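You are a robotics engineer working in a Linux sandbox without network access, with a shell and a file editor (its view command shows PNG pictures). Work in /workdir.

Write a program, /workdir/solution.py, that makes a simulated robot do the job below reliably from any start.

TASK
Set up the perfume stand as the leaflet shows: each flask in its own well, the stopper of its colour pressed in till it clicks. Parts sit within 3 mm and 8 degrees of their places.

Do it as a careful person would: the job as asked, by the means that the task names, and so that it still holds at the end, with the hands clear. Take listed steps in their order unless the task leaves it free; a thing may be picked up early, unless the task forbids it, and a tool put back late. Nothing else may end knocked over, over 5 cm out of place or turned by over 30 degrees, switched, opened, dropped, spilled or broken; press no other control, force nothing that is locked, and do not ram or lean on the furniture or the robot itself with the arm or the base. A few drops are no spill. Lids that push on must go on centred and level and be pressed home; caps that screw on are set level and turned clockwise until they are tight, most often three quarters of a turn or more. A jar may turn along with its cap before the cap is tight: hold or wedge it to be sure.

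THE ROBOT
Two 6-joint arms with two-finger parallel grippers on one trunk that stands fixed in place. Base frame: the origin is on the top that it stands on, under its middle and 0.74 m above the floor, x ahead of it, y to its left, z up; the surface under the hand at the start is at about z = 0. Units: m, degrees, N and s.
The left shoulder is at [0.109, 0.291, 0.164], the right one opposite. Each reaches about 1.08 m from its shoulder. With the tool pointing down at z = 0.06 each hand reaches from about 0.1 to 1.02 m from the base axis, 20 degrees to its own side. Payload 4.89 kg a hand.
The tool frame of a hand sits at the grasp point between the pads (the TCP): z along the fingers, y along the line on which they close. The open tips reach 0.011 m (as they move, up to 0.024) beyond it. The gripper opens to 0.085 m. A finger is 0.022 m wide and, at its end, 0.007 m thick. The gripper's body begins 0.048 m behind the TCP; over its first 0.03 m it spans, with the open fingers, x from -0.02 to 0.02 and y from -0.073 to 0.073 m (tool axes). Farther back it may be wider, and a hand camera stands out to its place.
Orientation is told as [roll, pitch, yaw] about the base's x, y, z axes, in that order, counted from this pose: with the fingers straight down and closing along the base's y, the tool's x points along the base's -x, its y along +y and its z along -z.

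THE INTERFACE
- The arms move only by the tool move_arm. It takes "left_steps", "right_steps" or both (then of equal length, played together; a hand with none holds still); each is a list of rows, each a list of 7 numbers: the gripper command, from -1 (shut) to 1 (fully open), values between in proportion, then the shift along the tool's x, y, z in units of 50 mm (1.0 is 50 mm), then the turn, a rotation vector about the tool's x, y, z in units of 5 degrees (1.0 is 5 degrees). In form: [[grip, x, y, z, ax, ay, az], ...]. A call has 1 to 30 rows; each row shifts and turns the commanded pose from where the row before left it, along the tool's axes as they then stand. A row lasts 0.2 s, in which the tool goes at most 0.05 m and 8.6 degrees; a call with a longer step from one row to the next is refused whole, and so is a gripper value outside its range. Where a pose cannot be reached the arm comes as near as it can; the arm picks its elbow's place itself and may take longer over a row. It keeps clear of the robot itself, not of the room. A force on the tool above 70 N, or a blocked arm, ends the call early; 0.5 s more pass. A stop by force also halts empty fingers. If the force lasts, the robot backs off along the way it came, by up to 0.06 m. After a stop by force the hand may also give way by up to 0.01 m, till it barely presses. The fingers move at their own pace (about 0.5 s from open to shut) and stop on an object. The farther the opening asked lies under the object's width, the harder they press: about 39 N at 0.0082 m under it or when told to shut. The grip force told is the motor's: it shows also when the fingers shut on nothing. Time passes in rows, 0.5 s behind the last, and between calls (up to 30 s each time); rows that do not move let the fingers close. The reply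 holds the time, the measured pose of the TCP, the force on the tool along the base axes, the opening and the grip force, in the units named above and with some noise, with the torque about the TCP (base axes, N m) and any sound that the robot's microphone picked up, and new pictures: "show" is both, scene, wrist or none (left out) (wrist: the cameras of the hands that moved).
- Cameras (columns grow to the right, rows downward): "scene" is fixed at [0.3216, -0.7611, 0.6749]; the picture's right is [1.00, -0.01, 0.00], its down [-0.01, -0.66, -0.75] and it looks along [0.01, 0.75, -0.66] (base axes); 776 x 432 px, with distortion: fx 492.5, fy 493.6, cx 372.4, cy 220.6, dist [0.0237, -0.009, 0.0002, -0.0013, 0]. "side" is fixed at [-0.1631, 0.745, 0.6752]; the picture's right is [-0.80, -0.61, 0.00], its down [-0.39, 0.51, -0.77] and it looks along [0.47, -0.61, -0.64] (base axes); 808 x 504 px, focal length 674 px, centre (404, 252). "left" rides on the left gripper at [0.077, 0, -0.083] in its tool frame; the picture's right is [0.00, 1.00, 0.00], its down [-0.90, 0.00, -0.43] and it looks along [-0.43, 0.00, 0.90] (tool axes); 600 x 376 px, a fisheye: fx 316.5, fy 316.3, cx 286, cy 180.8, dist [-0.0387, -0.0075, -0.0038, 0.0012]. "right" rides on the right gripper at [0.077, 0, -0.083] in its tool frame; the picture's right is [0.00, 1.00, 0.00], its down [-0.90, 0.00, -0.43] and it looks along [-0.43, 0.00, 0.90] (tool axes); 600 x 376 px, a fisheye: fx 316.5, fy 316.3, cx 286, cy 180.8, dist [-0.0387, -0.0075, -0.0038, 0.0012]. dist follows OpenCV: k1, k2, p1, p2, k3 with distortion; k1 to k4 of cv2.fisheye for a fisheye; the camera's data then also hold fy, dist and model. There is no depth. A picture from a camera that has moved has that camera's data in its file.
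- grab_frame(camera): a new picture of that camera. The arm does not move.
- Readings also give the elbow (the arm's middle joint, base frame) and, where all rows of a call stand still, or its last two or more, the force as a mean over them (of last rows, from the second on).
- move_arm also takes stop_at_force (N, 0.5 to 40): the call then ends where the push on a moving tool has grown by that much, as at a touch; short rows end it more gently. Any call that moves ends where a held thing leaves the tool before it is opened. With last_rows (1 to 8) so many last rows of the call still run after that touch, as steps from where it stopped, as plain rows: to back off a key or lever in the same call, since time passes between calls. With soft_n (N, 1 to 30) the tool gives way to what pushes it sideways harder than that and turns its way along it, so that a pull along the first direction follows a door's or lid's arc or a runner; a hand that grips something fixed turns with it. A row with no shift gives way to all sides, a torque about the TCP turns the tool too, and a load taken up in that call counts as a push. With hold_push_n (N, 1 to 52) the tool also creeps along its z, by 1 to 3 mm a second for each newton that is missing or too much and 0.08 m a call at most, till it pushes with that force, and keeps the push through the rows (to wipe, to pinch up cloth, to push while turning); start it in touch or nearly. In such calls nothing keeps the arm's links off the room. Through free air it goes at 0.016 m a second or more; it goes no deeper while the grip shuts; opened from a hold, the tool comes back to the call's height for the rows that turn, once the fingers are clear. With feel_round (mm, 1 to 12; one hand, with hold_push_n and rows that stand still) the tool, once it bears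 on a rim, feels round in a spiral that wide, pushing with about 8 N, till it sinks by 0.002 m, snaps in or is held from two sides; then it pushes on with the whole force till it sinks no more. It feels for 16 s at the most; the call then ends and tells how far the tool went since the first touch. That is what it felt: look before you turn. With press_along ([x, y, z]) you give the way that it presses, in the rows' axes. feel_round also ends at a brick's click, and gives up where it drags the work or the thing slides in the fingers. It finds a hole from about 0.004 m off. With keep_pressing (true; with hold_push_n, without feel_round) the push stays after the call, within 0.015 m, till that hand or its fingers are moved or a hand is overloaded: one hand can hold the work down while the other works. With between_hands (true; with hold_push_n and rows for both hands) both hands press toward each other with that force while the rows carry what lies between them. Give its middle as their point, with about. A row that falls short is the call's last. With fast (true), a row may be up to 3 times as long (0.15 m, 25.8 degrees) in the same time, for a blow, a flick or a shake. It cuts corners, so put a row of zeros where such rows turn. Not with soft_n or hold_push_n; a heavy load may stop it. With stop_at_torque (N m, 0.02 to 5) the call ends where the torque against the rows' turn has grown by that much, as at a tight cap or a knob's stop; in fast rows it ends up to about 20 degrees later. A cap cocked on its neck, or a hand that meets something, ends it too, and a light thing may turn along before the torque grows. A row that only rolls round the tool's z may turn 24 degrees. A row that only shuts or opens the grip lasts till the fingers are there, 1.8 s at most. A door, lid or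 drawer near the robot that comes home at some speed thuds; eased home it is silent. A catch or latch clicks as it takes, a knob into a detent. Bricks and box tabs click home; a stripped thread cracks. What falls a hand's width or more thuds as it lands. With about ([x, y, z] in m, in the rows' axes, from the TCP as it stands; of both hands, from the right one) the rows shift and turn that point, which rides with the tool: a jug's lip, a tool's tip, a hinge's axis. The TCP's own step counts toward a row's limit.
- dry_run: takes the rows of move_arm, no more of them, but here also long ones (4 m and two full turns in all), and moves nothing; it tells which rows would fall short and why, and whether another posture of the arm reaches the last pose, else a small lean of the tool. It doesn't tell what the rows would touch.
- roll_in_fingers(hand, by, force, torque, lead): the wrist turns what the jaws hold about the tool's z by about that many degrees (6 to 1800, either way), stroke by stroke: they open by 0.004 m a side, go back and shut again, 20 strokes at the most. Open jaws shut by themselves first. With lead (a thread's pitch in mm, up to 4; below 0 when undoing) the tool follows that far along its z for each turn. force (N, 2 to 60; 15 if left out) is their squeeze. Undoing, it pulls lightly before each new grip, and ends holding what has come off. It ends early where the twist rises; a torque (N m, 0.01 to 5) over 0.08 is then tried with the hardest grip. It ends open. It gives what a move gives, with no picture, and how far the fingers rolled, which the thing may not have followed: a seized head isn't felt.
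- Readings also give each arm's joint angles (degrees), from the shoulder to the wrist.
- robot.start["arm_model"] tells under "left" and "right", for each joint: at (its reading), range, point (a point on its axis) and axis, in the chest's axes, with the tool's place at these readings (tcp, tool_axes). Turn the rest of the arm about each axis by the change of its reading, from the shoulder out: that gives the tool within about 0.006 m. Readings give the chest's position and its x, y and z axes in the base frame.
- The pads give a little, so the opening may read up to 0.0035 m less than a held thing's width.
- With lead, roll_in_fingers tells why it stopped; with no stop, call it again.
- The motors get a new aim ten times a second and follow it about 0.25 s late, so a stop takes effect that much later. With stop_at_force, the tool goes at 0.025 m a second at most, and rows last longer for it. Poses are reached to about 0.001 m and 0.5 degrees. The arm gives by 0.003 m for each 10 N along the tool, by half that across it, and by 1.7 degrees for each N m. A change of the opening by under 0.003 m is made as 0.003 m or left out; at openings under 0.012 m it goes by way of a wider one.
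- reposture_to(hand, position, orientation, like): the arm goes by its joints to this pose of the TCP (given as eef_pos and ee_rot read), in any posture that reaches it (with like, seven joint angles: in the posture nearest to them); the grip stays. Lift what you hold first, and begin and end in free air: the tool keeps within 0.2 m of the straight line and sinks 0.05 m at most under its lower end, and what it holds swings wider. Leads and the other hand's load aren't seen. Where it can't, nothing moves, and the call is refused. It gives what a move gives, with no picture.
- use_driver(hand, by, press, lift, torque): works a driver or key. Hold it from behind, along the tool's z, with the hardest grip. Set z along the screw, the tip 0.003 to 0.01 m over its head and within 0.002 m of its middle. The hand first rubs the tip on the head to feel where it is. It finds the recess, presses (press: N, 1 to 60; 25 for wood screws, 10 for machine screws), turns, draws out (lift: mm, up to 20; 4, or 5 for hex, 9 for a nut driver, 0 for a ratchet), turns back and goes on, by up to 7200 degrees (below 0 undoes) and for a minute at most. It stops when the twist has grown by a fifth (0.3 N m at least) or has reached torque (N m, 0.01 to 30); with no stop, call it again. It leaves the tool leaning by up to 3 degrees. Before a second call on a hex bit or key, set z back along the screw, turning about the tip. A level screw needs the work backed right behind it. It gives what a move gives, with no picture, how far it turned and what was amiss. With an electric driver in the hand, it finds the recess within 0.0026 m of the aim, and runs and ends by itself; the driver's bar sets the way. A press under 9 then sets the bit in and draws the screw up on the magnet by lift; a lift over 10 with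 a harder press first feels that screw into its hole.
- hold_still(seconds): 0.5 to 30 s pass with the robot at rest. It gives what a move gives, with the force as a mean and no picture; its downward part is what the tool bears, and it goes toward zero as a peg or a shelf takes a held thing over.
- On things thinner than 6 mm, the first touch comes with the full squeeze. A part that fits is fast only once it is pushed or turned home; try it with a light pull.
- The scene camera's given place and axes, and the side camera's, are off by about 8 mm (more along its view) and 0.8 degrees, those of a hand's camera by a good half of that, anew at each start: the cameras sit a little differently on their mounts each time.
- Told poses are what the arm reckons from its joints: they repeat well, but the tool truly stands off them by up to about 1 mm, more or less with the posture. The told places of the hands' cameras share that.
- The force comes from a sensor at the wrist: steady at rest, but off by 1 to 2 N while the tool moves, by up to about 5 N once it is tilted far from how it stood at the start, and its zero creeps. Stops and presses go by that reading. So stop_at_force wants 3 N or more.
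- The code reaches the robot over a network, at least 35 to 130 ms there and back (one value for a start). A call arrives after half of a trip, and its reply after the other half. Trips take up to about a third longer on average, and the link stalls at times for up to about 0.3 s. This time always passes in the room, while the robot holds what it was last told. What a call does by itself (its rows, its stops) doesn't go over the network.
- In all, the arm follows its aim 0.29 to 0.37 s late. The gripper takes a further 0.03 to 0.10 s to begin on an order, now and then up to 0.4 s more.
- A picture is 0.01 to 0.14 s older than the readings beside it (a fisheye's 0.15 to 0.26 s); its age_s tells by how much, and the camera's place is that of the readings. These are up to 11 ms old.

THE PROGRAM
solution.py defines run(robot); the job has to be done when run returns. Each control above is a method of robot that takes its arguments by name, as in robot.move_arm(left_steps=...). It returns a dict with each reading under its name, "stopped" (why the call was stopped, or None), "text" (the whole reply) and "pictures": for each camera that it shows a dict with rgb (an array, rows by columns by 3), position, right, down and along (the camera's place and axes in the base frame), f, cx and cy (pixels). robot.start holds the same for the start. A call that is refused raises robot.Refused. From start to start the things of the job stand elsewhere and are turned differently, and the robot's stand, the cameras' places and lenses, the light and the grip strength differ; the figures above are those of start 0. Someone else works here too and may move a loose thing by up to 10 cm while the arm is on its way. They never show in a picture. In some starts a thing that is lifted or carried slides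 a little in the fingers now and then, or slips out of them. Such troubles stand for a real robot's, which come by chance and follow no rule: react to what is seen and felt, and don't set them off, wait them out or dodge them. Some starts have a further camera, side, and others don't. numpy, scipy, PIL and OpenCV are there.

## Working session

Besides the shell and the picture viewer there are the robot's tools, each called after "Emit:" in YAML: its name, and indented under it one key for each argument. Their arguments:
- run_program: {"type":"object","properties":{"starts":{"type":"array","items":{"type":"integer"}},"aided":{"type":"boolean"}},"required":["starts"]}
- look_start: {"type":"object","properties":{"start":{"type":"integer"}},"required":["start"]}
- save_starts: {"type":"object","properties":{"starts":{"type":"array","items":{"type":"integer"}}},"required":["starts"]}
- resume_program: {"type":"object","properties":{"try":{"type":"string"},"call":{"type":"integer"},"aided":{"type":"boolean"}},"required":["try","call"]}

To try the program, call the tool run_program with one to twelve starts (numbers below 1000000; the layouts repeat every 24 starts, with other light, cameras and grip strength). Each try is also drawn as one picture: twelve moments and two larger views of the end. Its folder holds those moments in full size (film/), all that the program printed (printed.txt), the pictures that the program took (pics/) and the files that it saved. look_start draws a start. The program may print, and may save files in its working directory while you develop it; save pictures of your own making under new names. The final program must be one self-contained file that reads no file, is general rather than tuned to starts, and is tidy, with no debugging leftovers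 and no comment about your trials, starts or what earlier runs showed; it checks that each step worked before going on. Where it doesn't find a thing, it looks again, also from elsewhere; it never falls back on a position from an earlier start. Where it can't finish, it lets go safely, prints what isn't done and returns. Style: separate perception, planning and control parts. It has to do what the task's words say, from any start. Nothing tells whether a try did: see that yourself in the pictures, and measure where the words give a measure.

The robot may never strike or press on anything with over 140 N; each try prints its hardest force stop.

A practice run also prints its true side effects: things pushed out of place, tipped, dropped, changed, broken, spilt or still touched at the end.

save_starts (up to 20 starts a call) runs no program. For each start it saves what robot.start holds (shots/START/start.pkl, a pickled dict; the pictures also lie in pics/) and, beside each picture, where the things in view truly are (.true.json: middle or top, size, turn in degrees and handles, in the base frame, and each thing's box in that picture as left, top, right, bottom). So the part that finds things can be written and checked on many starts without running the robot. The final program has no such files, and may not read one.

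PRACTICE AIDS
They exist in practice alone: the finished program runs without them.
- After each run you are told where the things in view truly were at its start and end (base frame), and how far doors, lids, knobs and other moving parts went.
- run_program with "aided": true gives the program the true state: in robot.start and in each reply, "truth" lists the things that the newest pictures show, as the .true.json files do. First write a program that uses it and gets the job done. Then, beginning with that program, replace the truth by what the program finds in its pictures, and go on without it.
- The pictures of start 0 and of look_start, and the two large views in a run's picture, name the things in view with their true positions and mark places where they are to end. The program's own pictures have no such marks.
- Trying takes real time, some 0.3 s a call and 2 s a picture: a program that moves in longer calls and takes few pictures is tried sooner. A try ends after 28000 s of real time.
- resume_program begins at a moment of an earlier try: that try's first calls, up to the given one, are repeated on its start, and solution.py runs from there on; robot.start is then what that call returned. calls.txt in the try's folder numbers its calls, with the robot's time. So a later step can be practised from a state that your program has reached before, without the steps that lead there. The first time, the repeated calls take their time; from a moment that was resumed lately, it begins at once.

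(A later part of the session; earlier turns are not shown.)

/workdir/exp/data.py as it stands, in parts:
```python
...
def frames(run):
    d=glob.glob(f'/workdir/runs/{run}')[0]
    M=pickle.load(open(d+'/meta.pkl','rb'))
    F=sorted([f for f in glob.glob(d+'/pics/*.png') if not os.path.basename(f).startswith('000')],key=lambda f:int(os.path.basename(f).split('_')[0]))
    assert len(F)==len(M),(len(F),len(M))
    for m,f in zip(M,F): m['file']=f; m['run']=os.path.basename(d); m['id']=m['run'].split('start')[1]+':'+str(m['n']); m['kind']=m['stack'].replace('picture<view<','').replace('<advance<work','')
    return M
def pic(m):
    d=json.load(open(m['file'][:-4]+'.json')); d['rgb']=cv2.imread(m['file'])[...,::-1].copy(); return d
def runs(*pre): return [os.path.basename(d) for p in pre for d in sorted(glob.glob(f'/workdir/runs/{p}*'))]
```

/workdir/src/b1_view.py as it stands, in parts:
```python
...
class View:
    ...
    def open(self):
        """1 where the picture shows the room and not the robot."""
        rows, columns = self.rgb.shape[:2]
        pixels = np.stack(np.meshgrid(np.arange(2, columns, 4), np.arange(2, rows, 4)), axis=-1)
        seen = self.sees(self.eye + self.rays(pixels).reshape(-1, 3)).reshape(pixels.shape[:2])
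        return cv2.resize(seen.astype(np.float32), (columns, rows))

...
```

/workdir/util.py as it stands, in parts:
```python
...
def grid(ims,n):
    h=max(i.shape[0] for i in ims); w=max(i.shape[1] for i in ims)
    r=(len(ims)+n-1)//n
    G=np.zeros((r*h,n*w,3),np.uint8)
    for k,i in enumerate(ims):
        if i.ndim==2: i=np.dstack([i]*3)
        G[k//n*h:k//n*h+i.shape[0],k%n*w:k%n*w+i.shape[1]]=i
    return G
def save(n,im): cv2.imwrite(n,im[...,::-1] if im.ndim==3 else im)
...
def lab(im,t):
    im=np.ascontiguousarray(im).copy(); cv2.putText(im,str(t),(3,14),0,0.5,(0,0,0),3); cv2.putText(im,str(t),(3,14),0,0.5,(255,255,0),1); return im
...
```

```bash
cd /workdir; cat src/c_kin.py src/d_plan.py
```

```text
# ======================================================================================
# PLANNING
# ======================================================================================

# The right arm; the left one is its mirror image, with the same joint readings.
SHOULDER = np.array([0.06, -0.42, 0.164])
UPPER_ARM, FOREARM, WRIST_LINK, TOOL_LINK = 0.425, 0.392, 0.1, 0.242
UPPER_OFFSET, HOUSING_OFFSET, FOREARM_OFFSET, WRIST_OFFSET = 0.138, 0.165, 0.007, 0.134
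JOINT_LOW = np.array([-75, -48, 16, -55, 28, -166]) * DEG
JOINT_HIGH = np.array([110, 100, 156, 235, 152, 166]) * DEG
PARKED = np.array([70, -5, 40, 35, 90, 0]) * DEG
MIRROR = np.diag([1.0, -1.0, 1.0, 1.0])
LINK_RADII = np.array([0.074, 0.07, 0.06, 0.062, 0.045, 0.048, 0.048, 0.046])
LINK_BALLS = ((1, [1.0]), (2, [0.3, 0.6, 1.0]), (3, [0, 0.5]), (4, np.linspace(0, 0.9, 8)),
              (5, [0, 0.35, 0.7]), (6, [-0.2, 0.15, 0.5]), (7, [-0.2, 0.1, 0.45]))

FRONT_WALL_X, SIDE_WALL_Y = 0.75, 0.68
ARM_MARGIN = 8 * MM


def arm_chain(hand, joints):
    """Tool poses (N, 4, 4) and the two ends of each link (N, 8, 2, 3)."""
    pan, lift, elbow, wrist, bend, roll = np.atleast_2d(joints).T[..., None]
    out = np.hstack([np.cos(pan), np.sin(pan), 0 * pan])
    side = np.cross(UP, out)
    pitch = lift + elbow - wrist
    link = np.cos(pitch) * out - np.sin(pitch) * UP
    z = np.cos(bend) * side - np.sin(bend) * (np.sin(pitch) * out + np.cos(pitch) * UP)
    x = -np.cos(roll) * link - np.sin(roll) * np.cross(z, link)
    shoulder = SHOULDER + 0 * out
    knee = shoulder + UPPER_ARM * (np.sin(lift) * out + np.cos(lift) * UP)
    cuff = knee + FOREARM * (np.sin(lift + elbow) * out + np.cos(lift + elbow) * UP)
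    centre = cuff + WRIST_OFFSET * side + WRIST_LINK * link
    links = np.array([(shoulder - 0.14 * UP, shoulder),
                      (shoulder, shoulder + HOUSING_OFFSET * side),
                      (shoulder + UPPER_OFFSET * side, knee + UPPER_OFFSET * side),
                      (knee + HOUSING_OFFSET * side, knee + FOREARM_OFFSET * side),
                      (knee + FOREARM_OFFSET * side, cuff + FOREARM_OFFSET * side),
                      (cuff + FOREARM_OFFSET * side, cuff + WRIST_OFFSET * side),
                      (cuff + WRIST_OFFSET * side, centre),
                      (centre, centre + 0.13 * z)]).transpose(2, 0, 1, 3)
    tools = np.tile(np.eye(4), (len(z), 1, 1))
    tools[:, :3] = np.stack([x, np.cross(z, x), z, centre + TOOL_LINK * z], axis=-1)
    if hand == "left":
        return MIRROR @ tools @ MIRROR, links * [1, -1, 1]
    return tools, links


def arm_joints(hand, tools):
    """Joint angles (N, 6) of the elbow-up posture for tool poses; NaN where out of reach."""
    tools = np.reshape(tools, (-1, 4, 4))
    if hand == "left":
        tools = MIRROR @ tools @ MIRROR
    x, z = tools[:, :3, 0], tools[:, :3, 2]
    centre = tools[:, :3, 3] - TOOL_LINK * z - SHOULDER
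    with np.errstate(invalid="ignore"):
        radius = np.hypot(centre[:, 0], centre[:, 1])
        pan = wrap(np.arctan2(centre[:, 1], centre[:, 0]) - np.arcsin(WRIST_OFFSET / radius))
        out = np.stack([np.cos(pan), np.sin(pan), 0 * pan], axis=1)
        bend = np.arccos(np.sum(z * np.cross(UP, out), axis=1))
        pitch = np.arctan2(-np.sum(z * out, axis=1), -z[:, 2])
        link = np.cos(pitch)[:, None] * out - np.sin(pitch)[:, None] * UP
        cuff = centre - WRIST_LINK * link
        ahead, above = np.sum(cuff * out, axis=1), cuff[:, 2]
        elbow = np.arccos((ahead**2 + above**2 - UPPER_ARM**2 - FOREARM**2)
                          / (2 * UPPER_ARM * FOREARM))
    lift = np.arctan2(ahead, above) - np.arctan2(FOREARM * np.sin(elbow),
                                                 UPPER_ARM + FOREARM * np.cos(elbow))
    roll = np.arctan2(-np.sum(x * np.cross(z, link), axis=1), -np.sum(x * link, axis=1))
    return np.stack([pan, lift, elbow, lift + elbow - pitch, bend, roll], axis=1)


def joint_slack(joints):
    """How far (radians) postures keep from the joints' ends and the shoulder's singularity."""
    _, lift, elbow, wrist, _, _ = joints.T
    ahead = (UPPER_ARM * np.sin(lift) + FOREARM * np.sin(lift + elbow)
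             + WRIST_LINK * np.cos(lift + elbow - wrist))
    slack = np.minimum(joints - JOINT_LOW, JOINT_HIGH - joints).min(axis=1)
    return np.nan_to_num(np.minimum(slack, 4 * (ahead - 0.09)), nan=-1.0)


def finger_tip(opening):
    """How far the fingertips stand beyond the TCP; they draw back as they open."""
    return min(FINGER_TIP, np.sqrt(0.057**2 - (opening / 2 - 0.0063) ** 2) - 0.033)


def hand_balls(opening):
    """Balls (x, y, z, radius) in the tool frame that cover the gripper and its camera."""
    half, tip = opening / 2 / MM, finger_tip(opening) / MM
    balls = [(0, 0, -76, 28), (0, 0, -116, 43), (0, 0, -150, 44), (-35, 0, -99, 29),
             (81, 0, -95, 26), (52, 0, -112, 15)]
    for side in (-1, 1):
        balls += [(x, side * (half + 3.3), tip - z, 3.6) for x in (-7.6, 0, 7.6) for z in (3.5, 10)]
        balls += [(x, side * (half + 6.3), tip - z, 7) for x in (-4.5, 4.5) for z in (14, 23, 32)]
        balls += [(x, side * (half + y), tip - 53, 12) for x in (-8, 8) for y in (8, 22)]
        balls += [(0, side * (0.6 * half + 26), -50, 21), (0, side * (0.2 * half + 45), -70, 22)]
    return np.array(balls) * MM


def part_balls(part):
    """Balls in a part's own frame that cover it while it is carried."""
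    kind, colour = part
    if kind == "stopper":
        return np.array([(0, 0, z, r) for z, r in ((9, 10), (-4, 11), (-20, 7), (-32, 4),
                                                   (-43, 4))]) * MM
    x, y = BODY_HALF[colour] - 7 * MM
    body = [(i * x, j * y, z * MM, 10 * MM) for i in (-1, 1) for j in (-1, 1) for z in (9, 23, 37)]
    return np.array(body + [(0, 0, 60 * MM, 12 * MM)])


def robot_blocks(hand, tool):
    """The post between the arms, and one arm as it stands."""
    ends = arm_chain(hand, arm_joints(hand, tool))[1][0]
    links = [rod(a, b, radius + 5 * MM) for (a, b), radius in zip(ends, LINK_RADII)]
    gripper = block(tool @ pose((0.022, 0, -0.06)), (0.07, 0.06, 0.07), 0.02)
    post = [block(pose((-0.008, 0, 0.088)), (0.08, 0.024, 0.01), 0.005),
            block(pose(), (0.03, 0.03, 0.04), 0.022), rod((0, 0, 0.1), (-0.26, 0, 1.0), 0.025)]
    return links + [gripper] + post


class Space:
    """The room that one arm has, with its fingers at some opening and perhaps a part in them."""

    def __init__(self, hand, other_tool, things, opening, load=None):
        self.hand, self.things = hand, things
        self.robot = robot_blocks(other_hand(hand), other_tool)
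        self.balls = hand_balls(opening)
        if load is not None:
            part, in_hand = load
            balls = part_balls(part)
            self.balls = np.vstack([self.balls, np.c_[apply(in_hand, balls[:, :3]), balls[:, 3]]])

    def clearance(self, joints):
        """The least distance from anything, for each posture; below 0 where it is not allowed."""
        joints = np.atleast_2d(joints)
        slack = joint_slack(joints)
        result = np.where(slack < 0, 0.1 * slack, 1.0)
        near = slack > -10 * DEG
        if near.any():
            result[near] = np.minimum(result[near], self._gaps(joints[near]))
        return result

    def clearance_at(self, tools):
        return self.clearance(arm_joints(self.hand, tools)).reshape(np.shape(tools)[:-2])

    def _gaps(self, joints):
        tools, ends = arm_chain(self.hand, joints)
        links = np.concatenate([[link] * len(shares) for link, shares in LINK_BALLS])
        shares = np.concatenate([shares for _, shares in LINK_BALLS])[:, None]
        centres = np.concatenate([ends[:, links, 0] * (1 - shares) + ends[:, links, 1] * shares,
                                  apply(tools, self.balls[:, :3])], axis=1)
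        radii = np.concatenate([LINK_RADII[links], self.balls[:, 3]])
        links = np.concatenate([links, [8] * len(self.balls)])
        bulky = radii > 14 * MM
        radii = radii + ARM_MARGIN * bulky
        gaps = np.minimum(block_gaps(self.things, centres, radii),
                          block_gaps(self.robot, centres, radii + ARM_MARGIN * ~bulky))
        table = centres[..., 2] - radii + np.where(radii < 8 * MM, 10 * MM, 0)
        walls = np.minimum(FRONT_WALL_X - centres[..., 0], SIDE_WALL_Y - centres[..., 1]) - radii
        least = np.minimum(gaps, np.minimum(table, walls)).min(axis=1)
        for link, first in ((0, 5), (1, 6), (2, 6), (4, 8)):
            chosen = links >= first
            start, span = ends[:, link, :1], ends[:, link, 1:] - ends[:, link, :1]
            offset = centres[:, chosen] - start
            share = np.clip((offset * span).sum(-1) / (span * span).sum(-1), 0, 1)[..., None]
            apart = np.linalg.norm(offset - share * span, axis=-1) - radii[chosen]
            least = np.minimum(least, apart.min(axis=1) - LINK_RADII[link] - 5 * MM)
        return least

    def route(self, start, goal, rng, level=False):
        """Tool poses along a clear way between two poses. `level` keeps the tool's lean."""
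        ends = arm_joints(self.hand, [start, goal])
        if not np.isfinite(ends).all():
            raise Setback("a pose is out of reach")
        for margin in (15 * MM, 6 * MM, 1 * MM):
            for count in (0, 40):
                nodes = np.vstack([ends, self._waypoints(start, goal, count, margin, rng, level)])
                path = self._shortest(nodes, margin)
                if path:
                    return arm_chain(self.hand, np.vstack(path))[0]
        raise Setback("no clear way for the arm")

    def _waypoints(self, start, goal, count, margin, rng, level):
        tools = [shifted(end, UP * rise) for end in (start, goal) for rise in (0.04, 0.1, 0.2)]
        for _ in range(count):
            end = (start, goal)[rng.integers(2)]
            place = (start + rng.random() * (goal - start))[:3, 3] + rng.normal(0, 0.1, 3)
            place[2] = max(place[2], rng.uniform(0.15, 0.4))
            lean = end[:3, :3] if level or rng.random() < 0.5 else TOOL_DOWN
            tools.append(pose(place, turn("z", rng.normal(0, 1.0)) @ lean))
        joints = arm_joints(self.hand, tools)
        return joints[self.clearance(joints) > margin]

    def _sweep(self, first, last):
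        """Postures from one to another, so close that each is well within one row's step."""
        probes = arm_chain(self.hand, np.linspace(first, last, 9))[0]
        steps = np.array([gap_between(a, b) for a, b in zip(probes, probes[1:])])
        count = int(np.ceil(8 * np.max(steps / [15 * MM, 3.5 * DEG]))) + 2
        return np.linspace(first, last, count)

    def _shortest(self, nodes, margin):
        """Shortest way from node 0 to node 1; legs are checked only once they are wanted."""
        ends = arm_chain(self.hand, nodes[:2])[0][:, :3, 3]
        end_gaps = self.clearance(nodes[:2]) - 0.5 * MM
        weights = np.array([1.5, 1.5, 1.0, 0.6, 0.6, 0.3])
        cost = np.linalg.norm((nodes[:, None] - nodes) * weights, axis=-1) + 0.05
        legs = {}
        for _ in range(150):
            before = csgraph.dijkstra(cost, indices=1, return_predecessors=True)[1]
            if before[0] < 0:
                return None
            path = [0]
            while path[-1] != 1:
                path.append(before[path[-1]])
            for a, b in zip(path, path[1:]):
                if (a, b) in legs:
                    continue
                sweep = self._sweep(nodes[a], nodes[b])
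                places = arm_chain(self.hand, sweep)[0][:, None, :3, 3]
                eased = (end_gaps + 0.1 * np.linalg.norm(places - ends, axis=-1)).min(axis=1)
                if (self.clearance(sweep) < np.minimum(margin, eased)).any():
                    cost[a, b] = cost[b, a] = 0
                    break
                legs[a, b] = sweep[1:]
            else:
                return [legs[leg] for leg in zip(path, path[1:])]
        return None


@dataclass
class Grasp:
    tool: np.ndarray
    in_hand: np.ndarray  # the part's pose in the tool frame
    width: float
    opening: float
    cost: float


@dataclass
class Transfer:
    """Which hand takes a part, how, and to which pose of the part."""
    hand: str
    grasp: Grasp
    goal: np.ndarray
    to_insert: bool
    cost: float


LIFT = {"flask": 35 * MM, "stopper": 45 * MM}
UPRIGHT_TILTS = ((0, 1), (20, 1), (20, -1), (35, 1), (35, -1))  # degrees, side of the camera
STEM_GRIPS = ((-28, 9.2, 90), (-41, 3.2, 90), (-47, 3.2, 90),  # mm along it, mm wide, degrees
              (-45, 3.2, 65), (-45, 3.2, 115))


def parked_tool(hand):
    return arm_chain(hand, PARKED)[0][0]


def free_space(scene, hand, opening, without=(), load=None):
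    """An arm's room while the other one is parked."""
    return Space(hand, parked_tool(other_hand(hand)), scene_blocks(scene, without), opening, load)


def awkwardness(space, tools, rises=(0,)):
    """A cost for each tool pose and the way straight up from it; infinite where it is blocked."""
    joints = arm_joints(space.hand, [shifted(tools, UP * rise) for rise in rises])
    gaps = space.clearance(joints).reshape(len(rises), -1).min(axis=0)
    slack = joint_slack(joints).reshape(len(rises), -1).min(axis=0)
    cost = 4 * np.exp(-np.abs(gaps) / (6 * MM)) + np.exp(-np.abs(slack) / (8 * DEG))
    return np.where(gaps > 0.5 * MM, cost, np.inf)


def side_grasp(point, closing, approach, overreach):
    """The tool pose whose pads cover `point` and end `overreach` below it."""
    axes = np.stack([np.cross(closing, approach), closing, approach], axis=1)
    across, along = unit(-axes[2, [0, 2]])
    inset = min(FINGER_HALF_WIDTH, overreach / 2 / max(abs(across), 1e-6))
    on_pad = (np.sign(across) * (FINGER_HALF_WIDTH - inset), 0,
              FINGER_TIP - (overreach - inset * abs(across)) / along)
    return pose(point - axes @ on_pad, axes)


def grasps(part, at, to_insert):
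    """Ways to take a flask by its neck or a stopper by its head.

    A stopper that is only to be laid elsewhere may also be taken by its stem or its two ends.
    """
    flask = part[0] == "flask"
    axis = at[:3, 2]
    below = unit(axis * axis[2] - UP)
    found = []

    def add(station, width, play, cost, tilt, side, flank=below):
        point = at[:3, 3] + station * axis
        approach = np.sin(tilt * DEG) * flank - np.cos(tilt * DEG) * axis
        if approach[2] < -0.3:
            overreach = min(9 * MM, point[2] - 2 * MM, width / 2 + 3.5 * MM)
            tool = side_grasp(point, side * np.cross(axis, flank), approach, overreach)
            found.append(Grasp(tool, np.linalg.inv(tool) @ at, width, width + play, cost))

    grip = (NECK_MIDDLE, 2 * NECK_RADIUS) if flask else (0.0, 2 * HEAD_RADIUS)
    if axis[2] > 0.8:
        for spin, (tilt, side) in itertools.product(range(0, 360, 15), UPRIGHT_TILTS):
            add(*grip, 15 * MM, tilt / 7, tilt, side, at[:3, :3] @ turn("z", spin * DEG)[0])
        return found
    for play, cost in ((12 * MM, 0.0), (6 * MM, 1.0)):
        for tilt in range(24, 67, 7):
            add(*grip, play, cost + abs(tilt - 45) / 25, tilt, 1)
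        if flask or not to_insert:
            for tilt, side in itertools.product(range(60, 136, 15), (1, -1)):
                add(*grip, play, cost + 2 * flask + abs(tilt - 90) / 45, tilt, side)
        if not flask and not to_insert:
            for side, (station, width, tilt) in itertools.product((1, -1), STEM_GRIPS):
                add(station * MM, width * MM, play + 3 * MM, cost + 2 - width / 10, tilt, side)
    if not flask and not to_insert and abs(axis[2]) < 0.1:
        length = HEAD_POINT + WAND_DROP
        middle = at[:3, 3] + axis * (HEAD_POINT - length / 2) + UP * (finger_tip(length) - FINGER_TIP)
        for side, aside in itertools.product((1, -1), (-5 * MM, 0, 5 * MM)):
            tool = side_grasp(middle, side * axis, below, 5.5 * MM) @ pose((aside, 0, 0))
            found.append(Grasp(tool, np.linalg.inv(tool) @ at, length, length + 9 * MM, 2.5))
    return found


def home_poses(scene, part):
    """All the poses of a part that count as its place."""
    count = SYMMETRY[part[1]] if part[0] == "flask" else 24
    return np.array([scene.home(part) @ flat_pose(0, 0, 2 * np.pi * k / count)
                     for k in range(count)])


def clear_grasps(scene, hand, part, candidates):
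    """The grasps that a hand can make, with their whole cost, cheapest first."""
    clear = []
    for opening in sorted({grasp.opening for grasp in candidates}):
        alike = [grasp for grasp in candidates if grasp.opening == opening]
        costs = awkwardness(free_space(scene, hand, opening, [part]),
                            [grasp.tool for grasp in alike], np.linspace(0, LIFT[part[0]], 4))
        clear += [(cost + grasp.cost, grasp) for cost, grasp in zip(costs, alike) if cost < np.inf]
    return sorted(clear, key=lambda entry: entry[0])


def plan_transfer(scene, part, at, goals, to_insert, bias):
    """The cheapest way to carry a part to one of the goals, or None.

    `bias(hand, tools)` adds the job's own preferences for tool poses.
    """
    best, candidates = None, grasps(part, at, to_insert)
    for hand in HANDS:
        for cost, grasp in clear_grasps(scene, hand, part, candidates):
            cost += bias(hand, grasp.tool[None])[0]
            if best is not None and cost >= best.cost:
                continue
            places = goals @ np.linalg.inv(grasp.in_hand)
            empty = free_space(scene, hand, grasp.opening, [part, ("flask", part[1])])
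            travel = np.abs(arm_joints(hand, places) - arm_joints(hand, grasp.tool)).sum(axis=1)
            costs = (cost + awkwardness(empty, places, (0, LIFT[part[0]]))
                     + 0.1 * np.nan_to_num(travel) + bias(hand, places))
            index = np.argmin(costs)
            if costs[index] < (np.inf if best is None else best.cost):
                best = Transfer(hand, grasp, goals[index], to_insert, costs[index])
    return best


def free_spots(scene, part, near):
    """Roomy places on the table, the roomier and nearer first."""
    spots = np.array([(x, y, 0.02) for x in np.arange(0.2, 0.5, 0.03)
                      for y in np.arange(-0.48, 0.45, 0.03)])
    blocks = scene_blocks(scene, [part])
    for hand in HANDS:
        blocks += robot_blocks(hand, parked_tool(hand))
    room = block_gaps(blocks, spots, 0.0)
    worth = np.minimum(room, 0.11) - 0.1 * np.linalg.norm(spots - near, axis=1)
    return [spots[index, :2] for index in np.argsort(-worth) if room[index] > 0.05]


def resting_poses(part, at, spot):
    """Poses of a part at rest on the table at a spot, upright or lying as it is at `at`."""
    rest = on_table(part, at)
    rest[:2, 3] = 0
    return np.array([flat_pose(*spot, yaw) @ rest for yaw in np.arange(0, 360, 30) * DEG])


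def plan_move(scene, part, bias):
    """Straight to the part's place if that goes well, else to a spot from where it does."""
    at, homes = scene.parts[part], home_poses(scene, part)
    direct = plan_transfer(scene, part, at, homes, True, bias)
    if direct is not None and direct.cost < 4:
        return direct
    candidates = grasps(part, at, False)
    if not any(clear_grasps(scene, hand, part, candidates) for hand in HANDS):
        return None
    for spot in free_spots(scene, part, at[:3, 3])[:32:4]:
        stops = resting_poses(part, at, spot)
        onward = [plan_transfer(scene, part, stop, homes, True, bias) for stop in stops]
        costs = np.array([np.inf if plan is None else plan.cost for plan in onward])
        good = costs < min(costs.min() + 0.5, 6.0)
        detour = plan_transfer(scene, part, at, stops[good], False, bias) if good.any() else None
        if detour is not None:
            detour.cost += costs.min()
            return detour if direct is None or detour.cost < direct.cost else direct
    return direct


def plan_set_down(scene, hand, part, in_hand, at, width):
    """A pose on the table in which a held part can be left: a flask upright if it can be."""
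    space = free_space(scene, hand, width + 10 * MM)
    lying = pose(rotation=TOOL_DOWN) @ in_hand
    for like in (np.eye(4), lying) if part[0] == "flask" else (lying,):
        for spot in free_spots(scene, part, at[:3, 3])[::3]:
            goals = resting_poses(part, like, spot)
            costs = awkwardness(space, goals @ np.linalg.inv(in_hand), (0, LIFT[part[0]]))
            if costs.min() < 3:
                return goals[costs.argmin()]
    raise Setback(f"there is no place to set the {name_of(part)} down")


def plan_shove(scene, part, origins):
    """A short push of the rack, or else the stand, that frees a part wedged against it.

    Gives the thing's name, the hand, and the tool's first and last pose; or None.
    """
    candidates = grasps(part, scene.parts[part], False)
    for (name, size), worst in itertools.product(BOXES.items(), (3.0, np.inf)):
        at = getattr(scene, name)
        if at is None:
            continue
        others = scene_blocks(scene, [name, part] + scene.installed() * (name == "stand"))
        others += [item for hand in HANDS for item in robot_blocks(hand, parked_tool(hand))]
        cover = np.array(list(itertools.product(np.linspace(-0.5, 0.5, 21), (-0.5, 0, 0.5), [0.3])))
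        for length, (axis, sign) in itertools.product((15 * MM, 22 * MM, 30 * MM),
                                                      ((1, 1), (1, -1), (0, 1), (0, -1))):
            way = sign * at[:3, axis]
            moved = shifted(at, way * length)
            if (way @ (scene.parts[part] - at)[:3, 3] > 0
                    or gap_between(origins[name], moved)[0] > 35 * MM
                    or block_gaps(others, apply(moved, cover * size), 0.0).min() < 2 * MM):
                continue
            after = replace(scene, **{name: moved})
            if not any(cost < worst for hand in HANDS
                       for cost, _ in clear_grasps(after, hand, part, candidates)):
                continue
            touch = at[:3, 3] - way * (size[axis] / 2 + FINGER_HALF_WIDTH) + UP * (FINGER_TIP + 0.026)
            for hand, flip in itertools.product(HANDS[::-1], (0, np.pi)):
                tool = pose(touch, turn("z", np.arctan2(way[1], way[0]) + flip) @ TOOL_DOWN)
                ends = [shifted(tool, -way * 8 * MM), shifted(tool, way * length)]
                if awkwardness(free_space(scene, hand, 0.02, [name]), ends, (0, 0.04)).max() < 4:
                    return name, hand, *ends
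    return None


def plan_press(scene, part, active, near):
    """The hand, and its pose with the shut fingertips on the point of a stopper that is home."""
    point = apply(scene.home(part), [UP * (HEAD_POINT + FINGER_TIP)])[0]
    tools = [pose(point, turn("z", yaw * DEG) @ TOOL_DOWN) for yaw in range(0, 360, 15)]
    options = []
    for hand in HANDS:
        travel = np.abs(arm_joints(hand, tools) - arm_joints(active, near)).sum(axis=1)
        costs = awkwardness(free_space(scene, hand, 0.0, [part]), tools, (0, 0.03))
        costs += 0.1 * np.nan_to_num(travel) + (hand != active)
        options.append((costs.min(), hand, tools[costs.argmin()]))
    cost, hand, tool = min(options, key=lambda option: option[0])
    if cost == np.inf:
        raise Setback(f"no hand can press the {name_of(part)}")
    return hand, tool


def plan_looks(space, near, target, distance, lean=0.0, yaw=None):
    """Tool poses, best first, from which the hand's camera sees a point from above.

    `lean` is the wanted slant of the line of sight and `yaw` the wanted turn of the hand.
    """
    sight = turn("y", 15 * DEG)
    tools, costs = [], []
    for slant, spin, stretch in itertools.product((0, 15, 30, 45), range(0, 360, 30), (1, 1.3, 1.7)):
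        for bearing in range(0, 360, 45 if slant else 360):
            axes = (turn("zyz", np.array([spin - bearing, slant, bearing]) * DEG)) @ TOOL_DOWN
            camera = target - stretch * distance * axes[:, 2]
            tools.append(pose(camera - axes @ sight @ CAMERA_AT, axes @ sight))
            costs.append(abs(slant * DEG - lean) / (8 * DEG) + 5 * (stretch - 1)
                         + (0 if yaw is None else 3 * abs(wrap(spin * DEG - yaw))))
    travel = np.abs(arm_joints(space.hand, tools) - arm_joints(space.hand, near)).sum(axis=1)
    costs = costs + 3 * awkwardness(space, tools) + 0.25 * np.nan_to_num(travel)
    return [tools[index] for index in np.argsort(costs)[:5] if costs[index] < np.inf]
```

```bash
cd /workdir; cat src/e_ctl.py; for f in exp/dev.py exp/tr.py exp/logger.py exp/aid.py exp/hook.py exp/p_cal.py exp/p_col.py util.py; do echo "## $f"; cat $f; done; ls; ls tries* 2>/dev/null | head -30
```

```text
# ======================================================================================
# CONTROL
# ======================================================================================

FULL_OPENING = 85 * MM
ROW_SHIFT, ROW_TURN, ROWS_PER_CALL = 50 * MM, 5 * DEG, 30


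class Arm:
    """One arm: keeps its commanded pose, sends rows and reads what comes back."""

    def __init__(self, robot, hand):
        self.robot, self.hand = robot, hand
        self.reply = robot.start
        self.aim = self.tool
        self.opening = self.width

    @property
    def tool(self):
        angles = Rotation.from_euler("xyz", self.reply[f"{self.hand}_ee_rot"], degrees=True)
        return pose(self.reply[f"{self.hand}_eef_pos"], angles.as_matrix() @ TOOL_DOWN)

    @property
    def force(self):
        return np.array(self.reply[f"{self.hand}_force"])

    @property
    def width(self):
        return self.reply[f"{self.hand}_grip_width"]

    @property
    def heard(self):
        return str(self.reply.get("heard") or "")

    def send(self, tools, **options):
        """One call through the given poses. Tells why it was stopped, or None."""
        grip = float(np.clip(2 * self.opening / FULL_OPENING - 1, -1, 1))
        rows, last = [], self.aim
        for tool in tools:
            shift, spin = step_between(last, tool)
            rows.append([grip] + np.r_[shift / ROW_SHIFT, spin / ROW_TURN].tolist())
            last = tool
        self.reply = self.robot.move_arm(**{f"{self.hand}_steps": rows}, **options)
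        self.aim = self.tool if self.reply["stopped"] else last
        return self.reply["stopped"]

    def follow(self, tools, stride):
        """Along closely spaced poses through free air, easing in and out."""
        kept = [self.aim]
        for index, (tool, ahead) in enumerate(zip(tools, tools[1:])):
            distance, angle = gap_between(kept[-1], ahead)
            if distance > stride or angle > 7.5 * DEG or index in (0, len(tools) - 2):
                kept.append(tool)
        kept = kept[1:] + [tools[-1]]
        for first in range(0, len(kept), ROWS_PER_CALL):
            distance, angle = self._reach(kept[first:first + ROWS_PER_CALL])
        if distance > 0.6 * MM or angle > 0.35 * DEG:
            self._reach(kept[-1:])

    def _reach(self, tools):
        """One call in free air. The aim is then taken from the readings, so that no error adds up."""
        stopped = self.send(tools)
        if stopped:
            raise Setback(f"the {self.hand} arm {stopped.split(';')[0]}")
        self.aim = self.tool
        distance, angle = gap_between(self.aim, tools[-1])
        if distance > 5 * MM or angle > 2.5 * DEG:
            raise Setback(f"the {self.hand} arm fell short")
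        return distance, angle

    def line(self, goal, stride=20 * MM):
        self.follow(line_between(self.aim, goal, stride / 2, 3.5 * DEG), stride)

    def feel(self, goal, force=5.0, stride=4 * MM):
        """Straight and slowly toward a pose. True if a touch ended the move."""
        tools = line_between(self.aim, goal, stride)
        return any(self.send(tools[first:first + ROWS_PER_CALL], stop_at_force=force)
                   for first in range(0, len(tools), ROWS_PER_CALL))

    def grip(self, opening):
        """Sets the fingers and waits till they are at rest."""
        self.opening = opening
        for _ in range(3):
            before = self.width
            self.send([self.aim])
            if abs(self.width - opening) < 2 * MM or abs(self.width - before) < 0.5 * MM:
                break

    def picture(self):
        """A picture from the hand, once the arm has been still for longer than its age."""
        self.send([self.aim])
        return self.robot.grab_frame(camera=self.hand)["pictures"][self.hand]


## exp/dev.py
exec(open('/workdir/exp/data.py').read())
import time
for f in sorted(glob.glob('/workdir/src/[a-d]*.py'))+['/workdir/exp/tr.py']: exec(compile(open(f).read(),f,'exec'))
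np.set_printoptions(precision=2,suppress=True,linewidth=200)
def tool_of(m,h=None):
    h=h or m['cam']; return pose(m['read'][h+'_eef_pos'],Rotation.from_euler('xyz',m['read'][h+'_ee_rot'],degrees=True).as_matrix()@TOOL_DOWN)
CAL=pickle.load(open('/workdir/exp/cal.pkl','rb')) if os.path.exists('/workdir/exp/cal.pkl') else {}
def view(m,mount=None):
    rb=[b for h in HANDS for b in robot_blocks(h,tool_of(m,h))[:3]]+robot_blocks('left',tool_of(m,'left'))[-3:]
    return View(pic(m),mount or Mount(m['mount'] if 'mount' in m else CAL[m['run'],m['cam']][0]),tool_of(m),m['read'][m['cam']+'_grip_width'],rb)
def overlay(v,items,k=1,box=None):
    im=np.clip(v.rgb,0,255).astype(np.uint8); o=np.zeros(2)
    if box is not None:
        c=np.round(v.project(box[0])).astype(int); r=box[1]; o=c-r; im=cv2.warpAffine(im,np.float32([[1,0,-o[0]],[0,1,-o[1]]]),(2*r,2*r))
    im=up(im,k)
    for outline,at,bl in items:
        for p in Edges(v,outline,at,bl).pixels: cv2.circle(im,tuple(np.int32(((p-o+.5)*k-.5)*16).tolist()),8,(0,255,255),-1,16,4)
    return im
def everything(*p): return [m for r in runs(*(p or ('012','013'))) for m in frames(r)]
## exp/tr.py
def true_pose(t):
    n=t['name']; x,y,z=t['centre']; a=t['yaw']*DEG
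    if n=='leaflet': return flat_pose(x,y,a)@pose((0,-LEAFLET_DEPTH/2,0))
    if n.endswith('flask'): return flat_pose(x,y,a,z)@pose(rotation=turn('y',t['tilt']*DEG))@pose((0,0,-0.035))
    if n.endswith('stopper'): return flat_pose(x,y,a+np.pi,0.0095 if z<0.011 else z)@pose(rotation=turn('y',t['tilt']*DEG))@pose((0,0,0.0135))
    return flat_pose(x,y,a)
def true_scene(T):
    sc=Scene()
    for n,t in T.items():
        if n=='sandstone stand': sc.stand=true_pose(t)
        elif n=='stopper rack': sc.rack=true_pose(t)
        elif n=='leaflet': sc.leaflet=true_pose(t)
        elif 'pot' in n: sc.pots.append(t['centre'][:2])
        elif n.split()[0] in COLOURS: sc.parts[tuple(n.split()[::-1])]=true_pose(t)
    return sc
## exp/logger.py
import pickle, sys as _sys, time as _time
class Logged:
    def __init__(s,r):
        s.r=r; s.start=r.start; s.Refused=r.Refused; s.n=0; s.f=open('log.txt','w'); s.meta=[]; s.last=r.start
        s.T={}; s.note(r.start)
    def note(s,rep):
        for t in rep.get('truth') or []:
            s.T[t['name']+(' L' if 'pot' in t['name'] and t['centre'][1]>0 else '')]=t
    def __getattr__(s,name):
        def call(**k):
            rep=getattr(s.r,name)(**k); s.n+=1; s.note(rep)
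            fr=_sys._getframe(1); st=[]; part=None
            while fr and fr.f_code.co_name not in('run','<module>'):
                st.append(fr.f_code.co_name); part=part or fr.f_locals.get('part'); fr=fr.f_back
            st='<'.join(x for x in st if x not in('send','<genexpr>'))
            if name=='grab_frame':
                h=k['camera']; s.f.write(f'{s.n} PIC {h} {part} {st}\n')
                s.meta.append(dict(n=s.n,cam=h,stack=st,part=part,T=dict(s.T),seen=[t['name'] for t in rep.get('truth') or []],read={a:b for a,b in s.last.items() if a[:4] in('left','righ')}))
                pickle.dump(s.meta,open('meta.pkl','wb'))
            elif 'left_eef_pos' in rep:
                s.last=rep; h='left' if 'left_steps' in k else 'right'
                s.f.write(f"{s.n} t={rep['time']} {h[0]} n={len(k.get(h+'_steps',[]))} { {a:b for a,b in k.items() if 'steps' not in a} or ''} {rep[h+'_eef_pos']} {rep[h+'_ee_rot']} F={rep[h+'_force']} w={rep[h+'_grip_width']} {rep.get('heard') or ''} {rep['stopped'] or ''} | {st}\n")
            s.f.flush(); return rep
        return call
## exp/aid.py
class Mount: pass
class View:
    def __init__(s,*a): pass
def read_scene(views,stand=None): return true_scene(LOG.T)
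def calibrate(v,s): return true_pose(LOG.T['sandstone stand'])
def track_stand(v,sc,held=None): return true_pose(LOG.T['sandstone stand'])
def update_boxes(v,sc): t=true_scene(LOG.T); sc.rack=t.rack; sc.move_stand(t.stand)
def find_part(v,sc,part): return true_pose(LOG.T[name_of(part)])
def track_part(v,sc,part,at):
    t=LOG.T[name_of(part)]
    if part[0]=='flask': return true_pose(t)
    d=np.array(t['centre'])-apply(at,[(0,0,-.0135)])[0]; d[2]=0
    if np.linalg.norm(d)<0.012 and abs(t['tilt']-np.degrees(np.arccos(min(1,at[2,2]))))<15: return shifted(at,d)
def track_held(v,part,in_hand):
    t=LOG.T[name_of(part)]; at=JOB.arm.tool@in_hand
    d=np.array(t['centre'])-apply(at,[(0,0,-.0135 if part[0]=='stopper' else .035)])[0]; dt=t['tilt']-np.degrees(np.arccos(min(1,at[2,2])))
    if np.linalg.norm(d)>0.0018 or abs(dt)>2: print('  slid',LOG.n,part,np.round(JOB.arm.tool[:3,:3].T@d*1000,1),'tilt',round(dt),'yaw',t['yaw'],round(yaw_of(at)/DEG))
    return np.linalg.inv(JOB.arm.tool)@shifted(at,d*(np.linalg.norm(d)>0.0018))
## exp/hook.py
_run=run; _init=Job.__init__
def _i(s,r):
    global JOB; JOB=s; _init(s,r)
Job.__init__=_i
def run(robot):
    global LOG; LOG=Logged(robot); _run(LOG)
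## exp/p_cal.py
exec(open('/workdir/exp/dev.py').read())
for r in runs('012','013'):
    M=frames(r); o=[]
    for h in HANDS:
        L=[m for m in M if m['kind'].endswith('prepare') and m['cam']==h]; mt=Mount(); V=[view(m,mt) for m in L]
        S0=true_pose(L[0]['T']['sandstone stand']); t=time.time(); S=calibrate(V,S0@flat_pose(.003,-.003,.01)); CAL[r,h]=(mt.offset,S)
        res=[fit_outline([v],bar_outline,S,S,flat_spread(.005,.02),trials=0) for v in V]
        print(r[4:],h[0],mt.offset[:3,3]*1000,Rotation.from_matrix(mt.offset[:3,:3]).as_rotvec()/DEG,(S-S0)[:2,3]*1000,round(wrap(yaw_of(S)-yaw_of(S0))/DEG,2),np.array([gap_between(a,S)[0]*1000 for a,q in res[4:]]).max().round(2),round(time.time()-t,1))
pickle.dump(CAL,open('exp/cal.pkl','wb'))
## exp/p_col.py
exec(open('/workdir/exp/dev.py').read())
A=everything(); rng=np.random.default_rng(2)
C=dict(red=(255,0,0),orange=(255,120,0),green=(0,255,0),blue=(0,80,255),gold=(255,255,0),clay=(120,0,120),dark=(90,90,90))
ims=[]
L=[m for m in A if 'survey' in m['kind']]; L=[L[i] for i in rng.choice(len(L),4)]
L2=[m for m in A if 'insert' in m['kind'] or 'press' in m['kind']]; L+=[L2[i] for i in rng.choice(len(L2),2)]
for m in L:
    v=view(m); ims+=[lab(v.rgb.astype(np.uint8),m['id']),np.clip(sum(v.colours[c][...,None]*np.array(k) for c,k in C.items())+(1-v.open[...,None])*np.array([0,40,40]),0,255).astype(np.uint8)]
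save('v/a.png',grid(ims[0:6:2]+ims[1:6:2]+ims[6::2]+ims[7::2],3))
## util.py
import pickle, json, numpy as np, cv2, glob
def load(s): return pickle.load(open(f'/workdir/shots/{s}/start.pkl','rb'))
def truth(s):
    d={}
    for f in glob.glob(f'/workdir/shots/{s}/pics/*.true.json'):
        for t in json.load(open(f))['things']: d[t['name']]=t
    return d
def grid(ims,n):
    h=max(i.shape[0] for i in ims); w=max(i.shape[1] for i in ims)
    r=(len(ims)+n-1)//n
    G=np.zeros((r*h,n*w,3),np.uint8)
    for k,i in enumerate(ims):
        if i.ndim==2: i=np.dstack([i]*3)
        G[k//n*h:k//n*h+i.shape[0],k%n*w:k%n*w+i.shape[1]]=i
    return G
def save(n,im): cv2.imwrite(n,im[...,::-1] if im.ndim==3 else im)
def pics(run,cams=('left','right')):
    out=[]
    for f in sorted(glob.glob(f'/workdir/runs/{run}*/pics/*.png'),key=lambda f:(f.split('/')[-3],int(f.split('/')[-1].split('_')[0]))):
        n=f.split('/')[-1][:-4]
        if n.split('_')[1] not in cams: continue
        d=json.load(open(f[:-4]+'.json')); d={k:(np.array(v) if isinstance(v,list) else v) for k,v in d.items()}
        d['rgb']=cv2.imread(f)[...,::-1].copy(); d['name']=n; d['hand']=n.split('_')[1]; out.append(d)
    return out
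def lab(im,t):
    im=np.ascontiguousarray(im).copy(); cv2.putText(im,str(t),(3,14),0,0.5,(0,0,0),3); cv2.putText(im,str(t),(3,14),0,0.5,(255,255,0),1); return im
def up(im,k): return cv2.resize(im,None,fx=k,fy=k,interpolation=cv2.INTER_CUBIC)
exp
pics
runs
shots
solution.py
src
start0
util.py
v
```

```bash
cd /workdir; cat exp/data.py; ls runs; export OMP_NUM_THREADS=1; python exp/p_cal.py; cat > /tmp/a.py <<'E'
exec(open('/workdir/exp/dev.py').read())
M=frames(runs('013')[5])
L=[m for m in M if m['kind'].endswith('prepare')]
save('v/a.png',grid([lab(pic(m)['rgb'],m['id']) for m in L[:9]],3))
print({k:(v['centre'],v['yaw'],v.get('size')) for k,v in L[0]['T'].items()})
E
python /tmp/a.py
```

```text
import sys,os; sys.path[:0]=['/workdir']
from util import *
def frames(run):
    d=glob.glob(f'/workdir/runs/{run}')[0]
    M=pickle.load(open(d+'/meta.pkl','rb'))
    F=sorted([f for f in glob.glob(d+'/pics/*.png') if not os.path.basename(f).startswith('000')],key=lambda f:int(os.path.basename(f).split('_')[0]))
    assert len(F)==len(M),(len(F),len(M))
    for m,f in zip(M,F): m['file']=f; m['run']=os.path.basename(d); m['id']=m['run'].split('start')[1]+':'+str(m['n']); m['kind']=m['stack'].replace('picture<view<','').replace('<advance<work','')
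    return M
def pic(m):
    d=json.load(open(m['file'][:-4]+'.json')); d['rgb']=cv2.imread(m['file'])[...,::-1].copy(); return d
def runs(*pre): return [os.path.basename(d) for p in pre for d in sorted(glob.glob(f'/workdir/runs/{p}*'))]
003_start5
004_start5
005_start5
006_start5
007_start5
008_start14
009_start9
010_start9
011_start2
012_start2
012_start6
013_start24
013_start25
013_start27
013_start28
013_start29
013_start31
013_start32
013_start33
013_start34
013_start35
013_start36
013_start37
start2 l [ 0.96 -1.32  1.75] [-0.05  0.71  0.08] [ 0.05 -0.15] 0.17 0.23 1.3
start2 r [ -1.53  -2.55 -10.01] [-0.36  0.19  0.01] [-0.05 -0.45] 0.11 0.25 1.2
start6 l [ 1.61  1.39 -1.39] [0.2  0.39 0.45] [0.66 0.01] -0.33 0.24 1.1
start6 r [-4.02 -0.01 -4.7 ] [-0.08  0.27 -0.05] [ 0.6  -0.63] -0.39 0.57 1.2
start24 l [-1.16 -1.89  4.24] [-0.35  0.66  0.09] [ 0.12 -0.34] 0.39 0.15 1.0
start24 r [  0.29   0.48 -11.22] [-0.19  0.48  0.48] [-0.42  0.07] 0.16 1.03 1.1
start25 l [ 1.57  4.78 -0.84] [-0.54  0.17  0.1 ] [0.05 0.25] -0.07 0.28 1.3
start25 r [ 0.84 -2.38  0.09] [ 0.04  0.06 -0.16] [-0.42  0.24] -0.06 0.4 1.3
start27 l [ 1.12  1.68 -5.16] [-0.39  0.35  0.56] [ 0.1  -0.33] -0.24 0.25 1.3
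start27 r [ 0.83 -2.42 -1.76] [ 0.01  0.62 -0.04] [-0.33  0.35] -0.02 0.3 1.3
start28 l [4.51 0.41 5.04] [-0.91 -0.55 -0.33] [-1.    0.22] 0.4 0.63 1.3
start28 r [ 3.18 -2.61  0.17] [-0.41 -0.44 -0.28] [-0.41 -0.49] 0.22 0.27 1.2
start29 l [ 1.03  3.11 -9.01] [-0.4   0.15 -0.16] [-0.74  0.18] -0.05 0.3 1.2
start29 r [-0.72  0.23 -3.51] [0.42 0.21 0.36] [-0.38  0.26] -0.0 0.23 1.3
start31 l [1.04 0.69 0.35] [-0.49  0.19  0.39] [-0.15  0.04] -0.18 0.25 1.0
start31 r [-0.63 -2.23 -7.53] [-0.92  0.18 -1.27] [-0.14  0.02] 1.23 0.95 1.1
start32 l [ 2.82  0.96 12.59] [-0.06 -0.15 -0.3 ] [ 0.65 -0.44] 0.2 0.21 1.1
start32 r [ 3.15  0.57 -4.88] [ 0.33  0.27 -0.17] [0.6  0.26] 0.07 0.29 1.0
start33 l [1.6  2.46 4.  ] [-0.42  0.01 -0.01] [-0.31 -0.11] -0.2 0.35 1.2
start33 r [-1.9  -0.38  8.37] [ 0.15 -0.3  -0.15] [ 0.39 -0.12] -0.26 0.44 1.3
start34 l [5.56 1.36 2.02] [0.55 0.6  0.13] [-0.13 -0.23] -0.33 0.3 1.2
start34 r [-3.45 -3.81 -0.48] [-0.15  0.29  0.09] [ 0.05 -0.22] -0.31 0.21 1.1
start35 l [-3.03 -1.82 -5.22] [-0.7   0.37  0.01] [-0.2   0.68] 0.5 0.32 1.2
start35 r [-3.96 -6.95 -2.22] [-0.39  0.6   0.09] [-0.19  0.83] 0.7 0.33 1.2
start36 l [ 7.38  6.36 -9.31] [-0.31 -0.6  -0.09] [ 0.9  -0.23] -0.0 0.54 1.2
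start36 r [-2.71 -0.94  2.06] [0.09 0.16 0.22] [ 0.63 -0.85] 0.2 0.36 1.2
start37 l [-1.84 -1.02  5.96] [-0.26  0.36  0.5 ] [-0.6  -0.88] -0.27 0.11 1.3
start37 r [0.33 0.67 0.47] [-0.15 -0.42  0.44] [-0.99 -0.6 ] -0.15 0.26 1.3
{'sandstone stand': ([0.125, 0.079, 0.018], 90.0, [0.29, 0.095, 0.036]), 'red flask': ([0.205, 0.274, 0.035], -64.0, [0.036, 0.036, 0.07]), 'orange flask': ([0.302, 0.399, 0.035], -25.0, [0.033, 0.033, 0.07]), 'green flask': ([0.339, 0.488, 0.035], -168.0, [0.034, 0.039, 0.07]), 'blue flask': ([0.396, 0.336, 0.035], -132.0, [0.044, 0.023, 0.07]), 'red stopper': ([0.404, -0.044, 0.01], 52.0, [0.019, 0.019, 0.066]), 'orange stopper': ([0.401, -0.182, 0.01], -110.0, [0.019, 0.019, 0.066]), 'green stopper': ([0.364, -0.158, 0.01], -67.0, [0.019, 0.019, 0.066]), 'blue stopper': ([0.228, -0.359, 0.01], 62.0, [0.019, 0.019, 0.066]), 'leaflet': ([0.572, 0.006, 0.133], -84.0, [0.42, 0.193, 0.265]), 'clay pot L': ([0.66, 0.59, 0.046], -90.0, [0.092, 0.09, 0.091]), 'stopper rack': ([0.3, -0.23, 0.02], -90.0, [0.19, 0.06, 0.04])}
```

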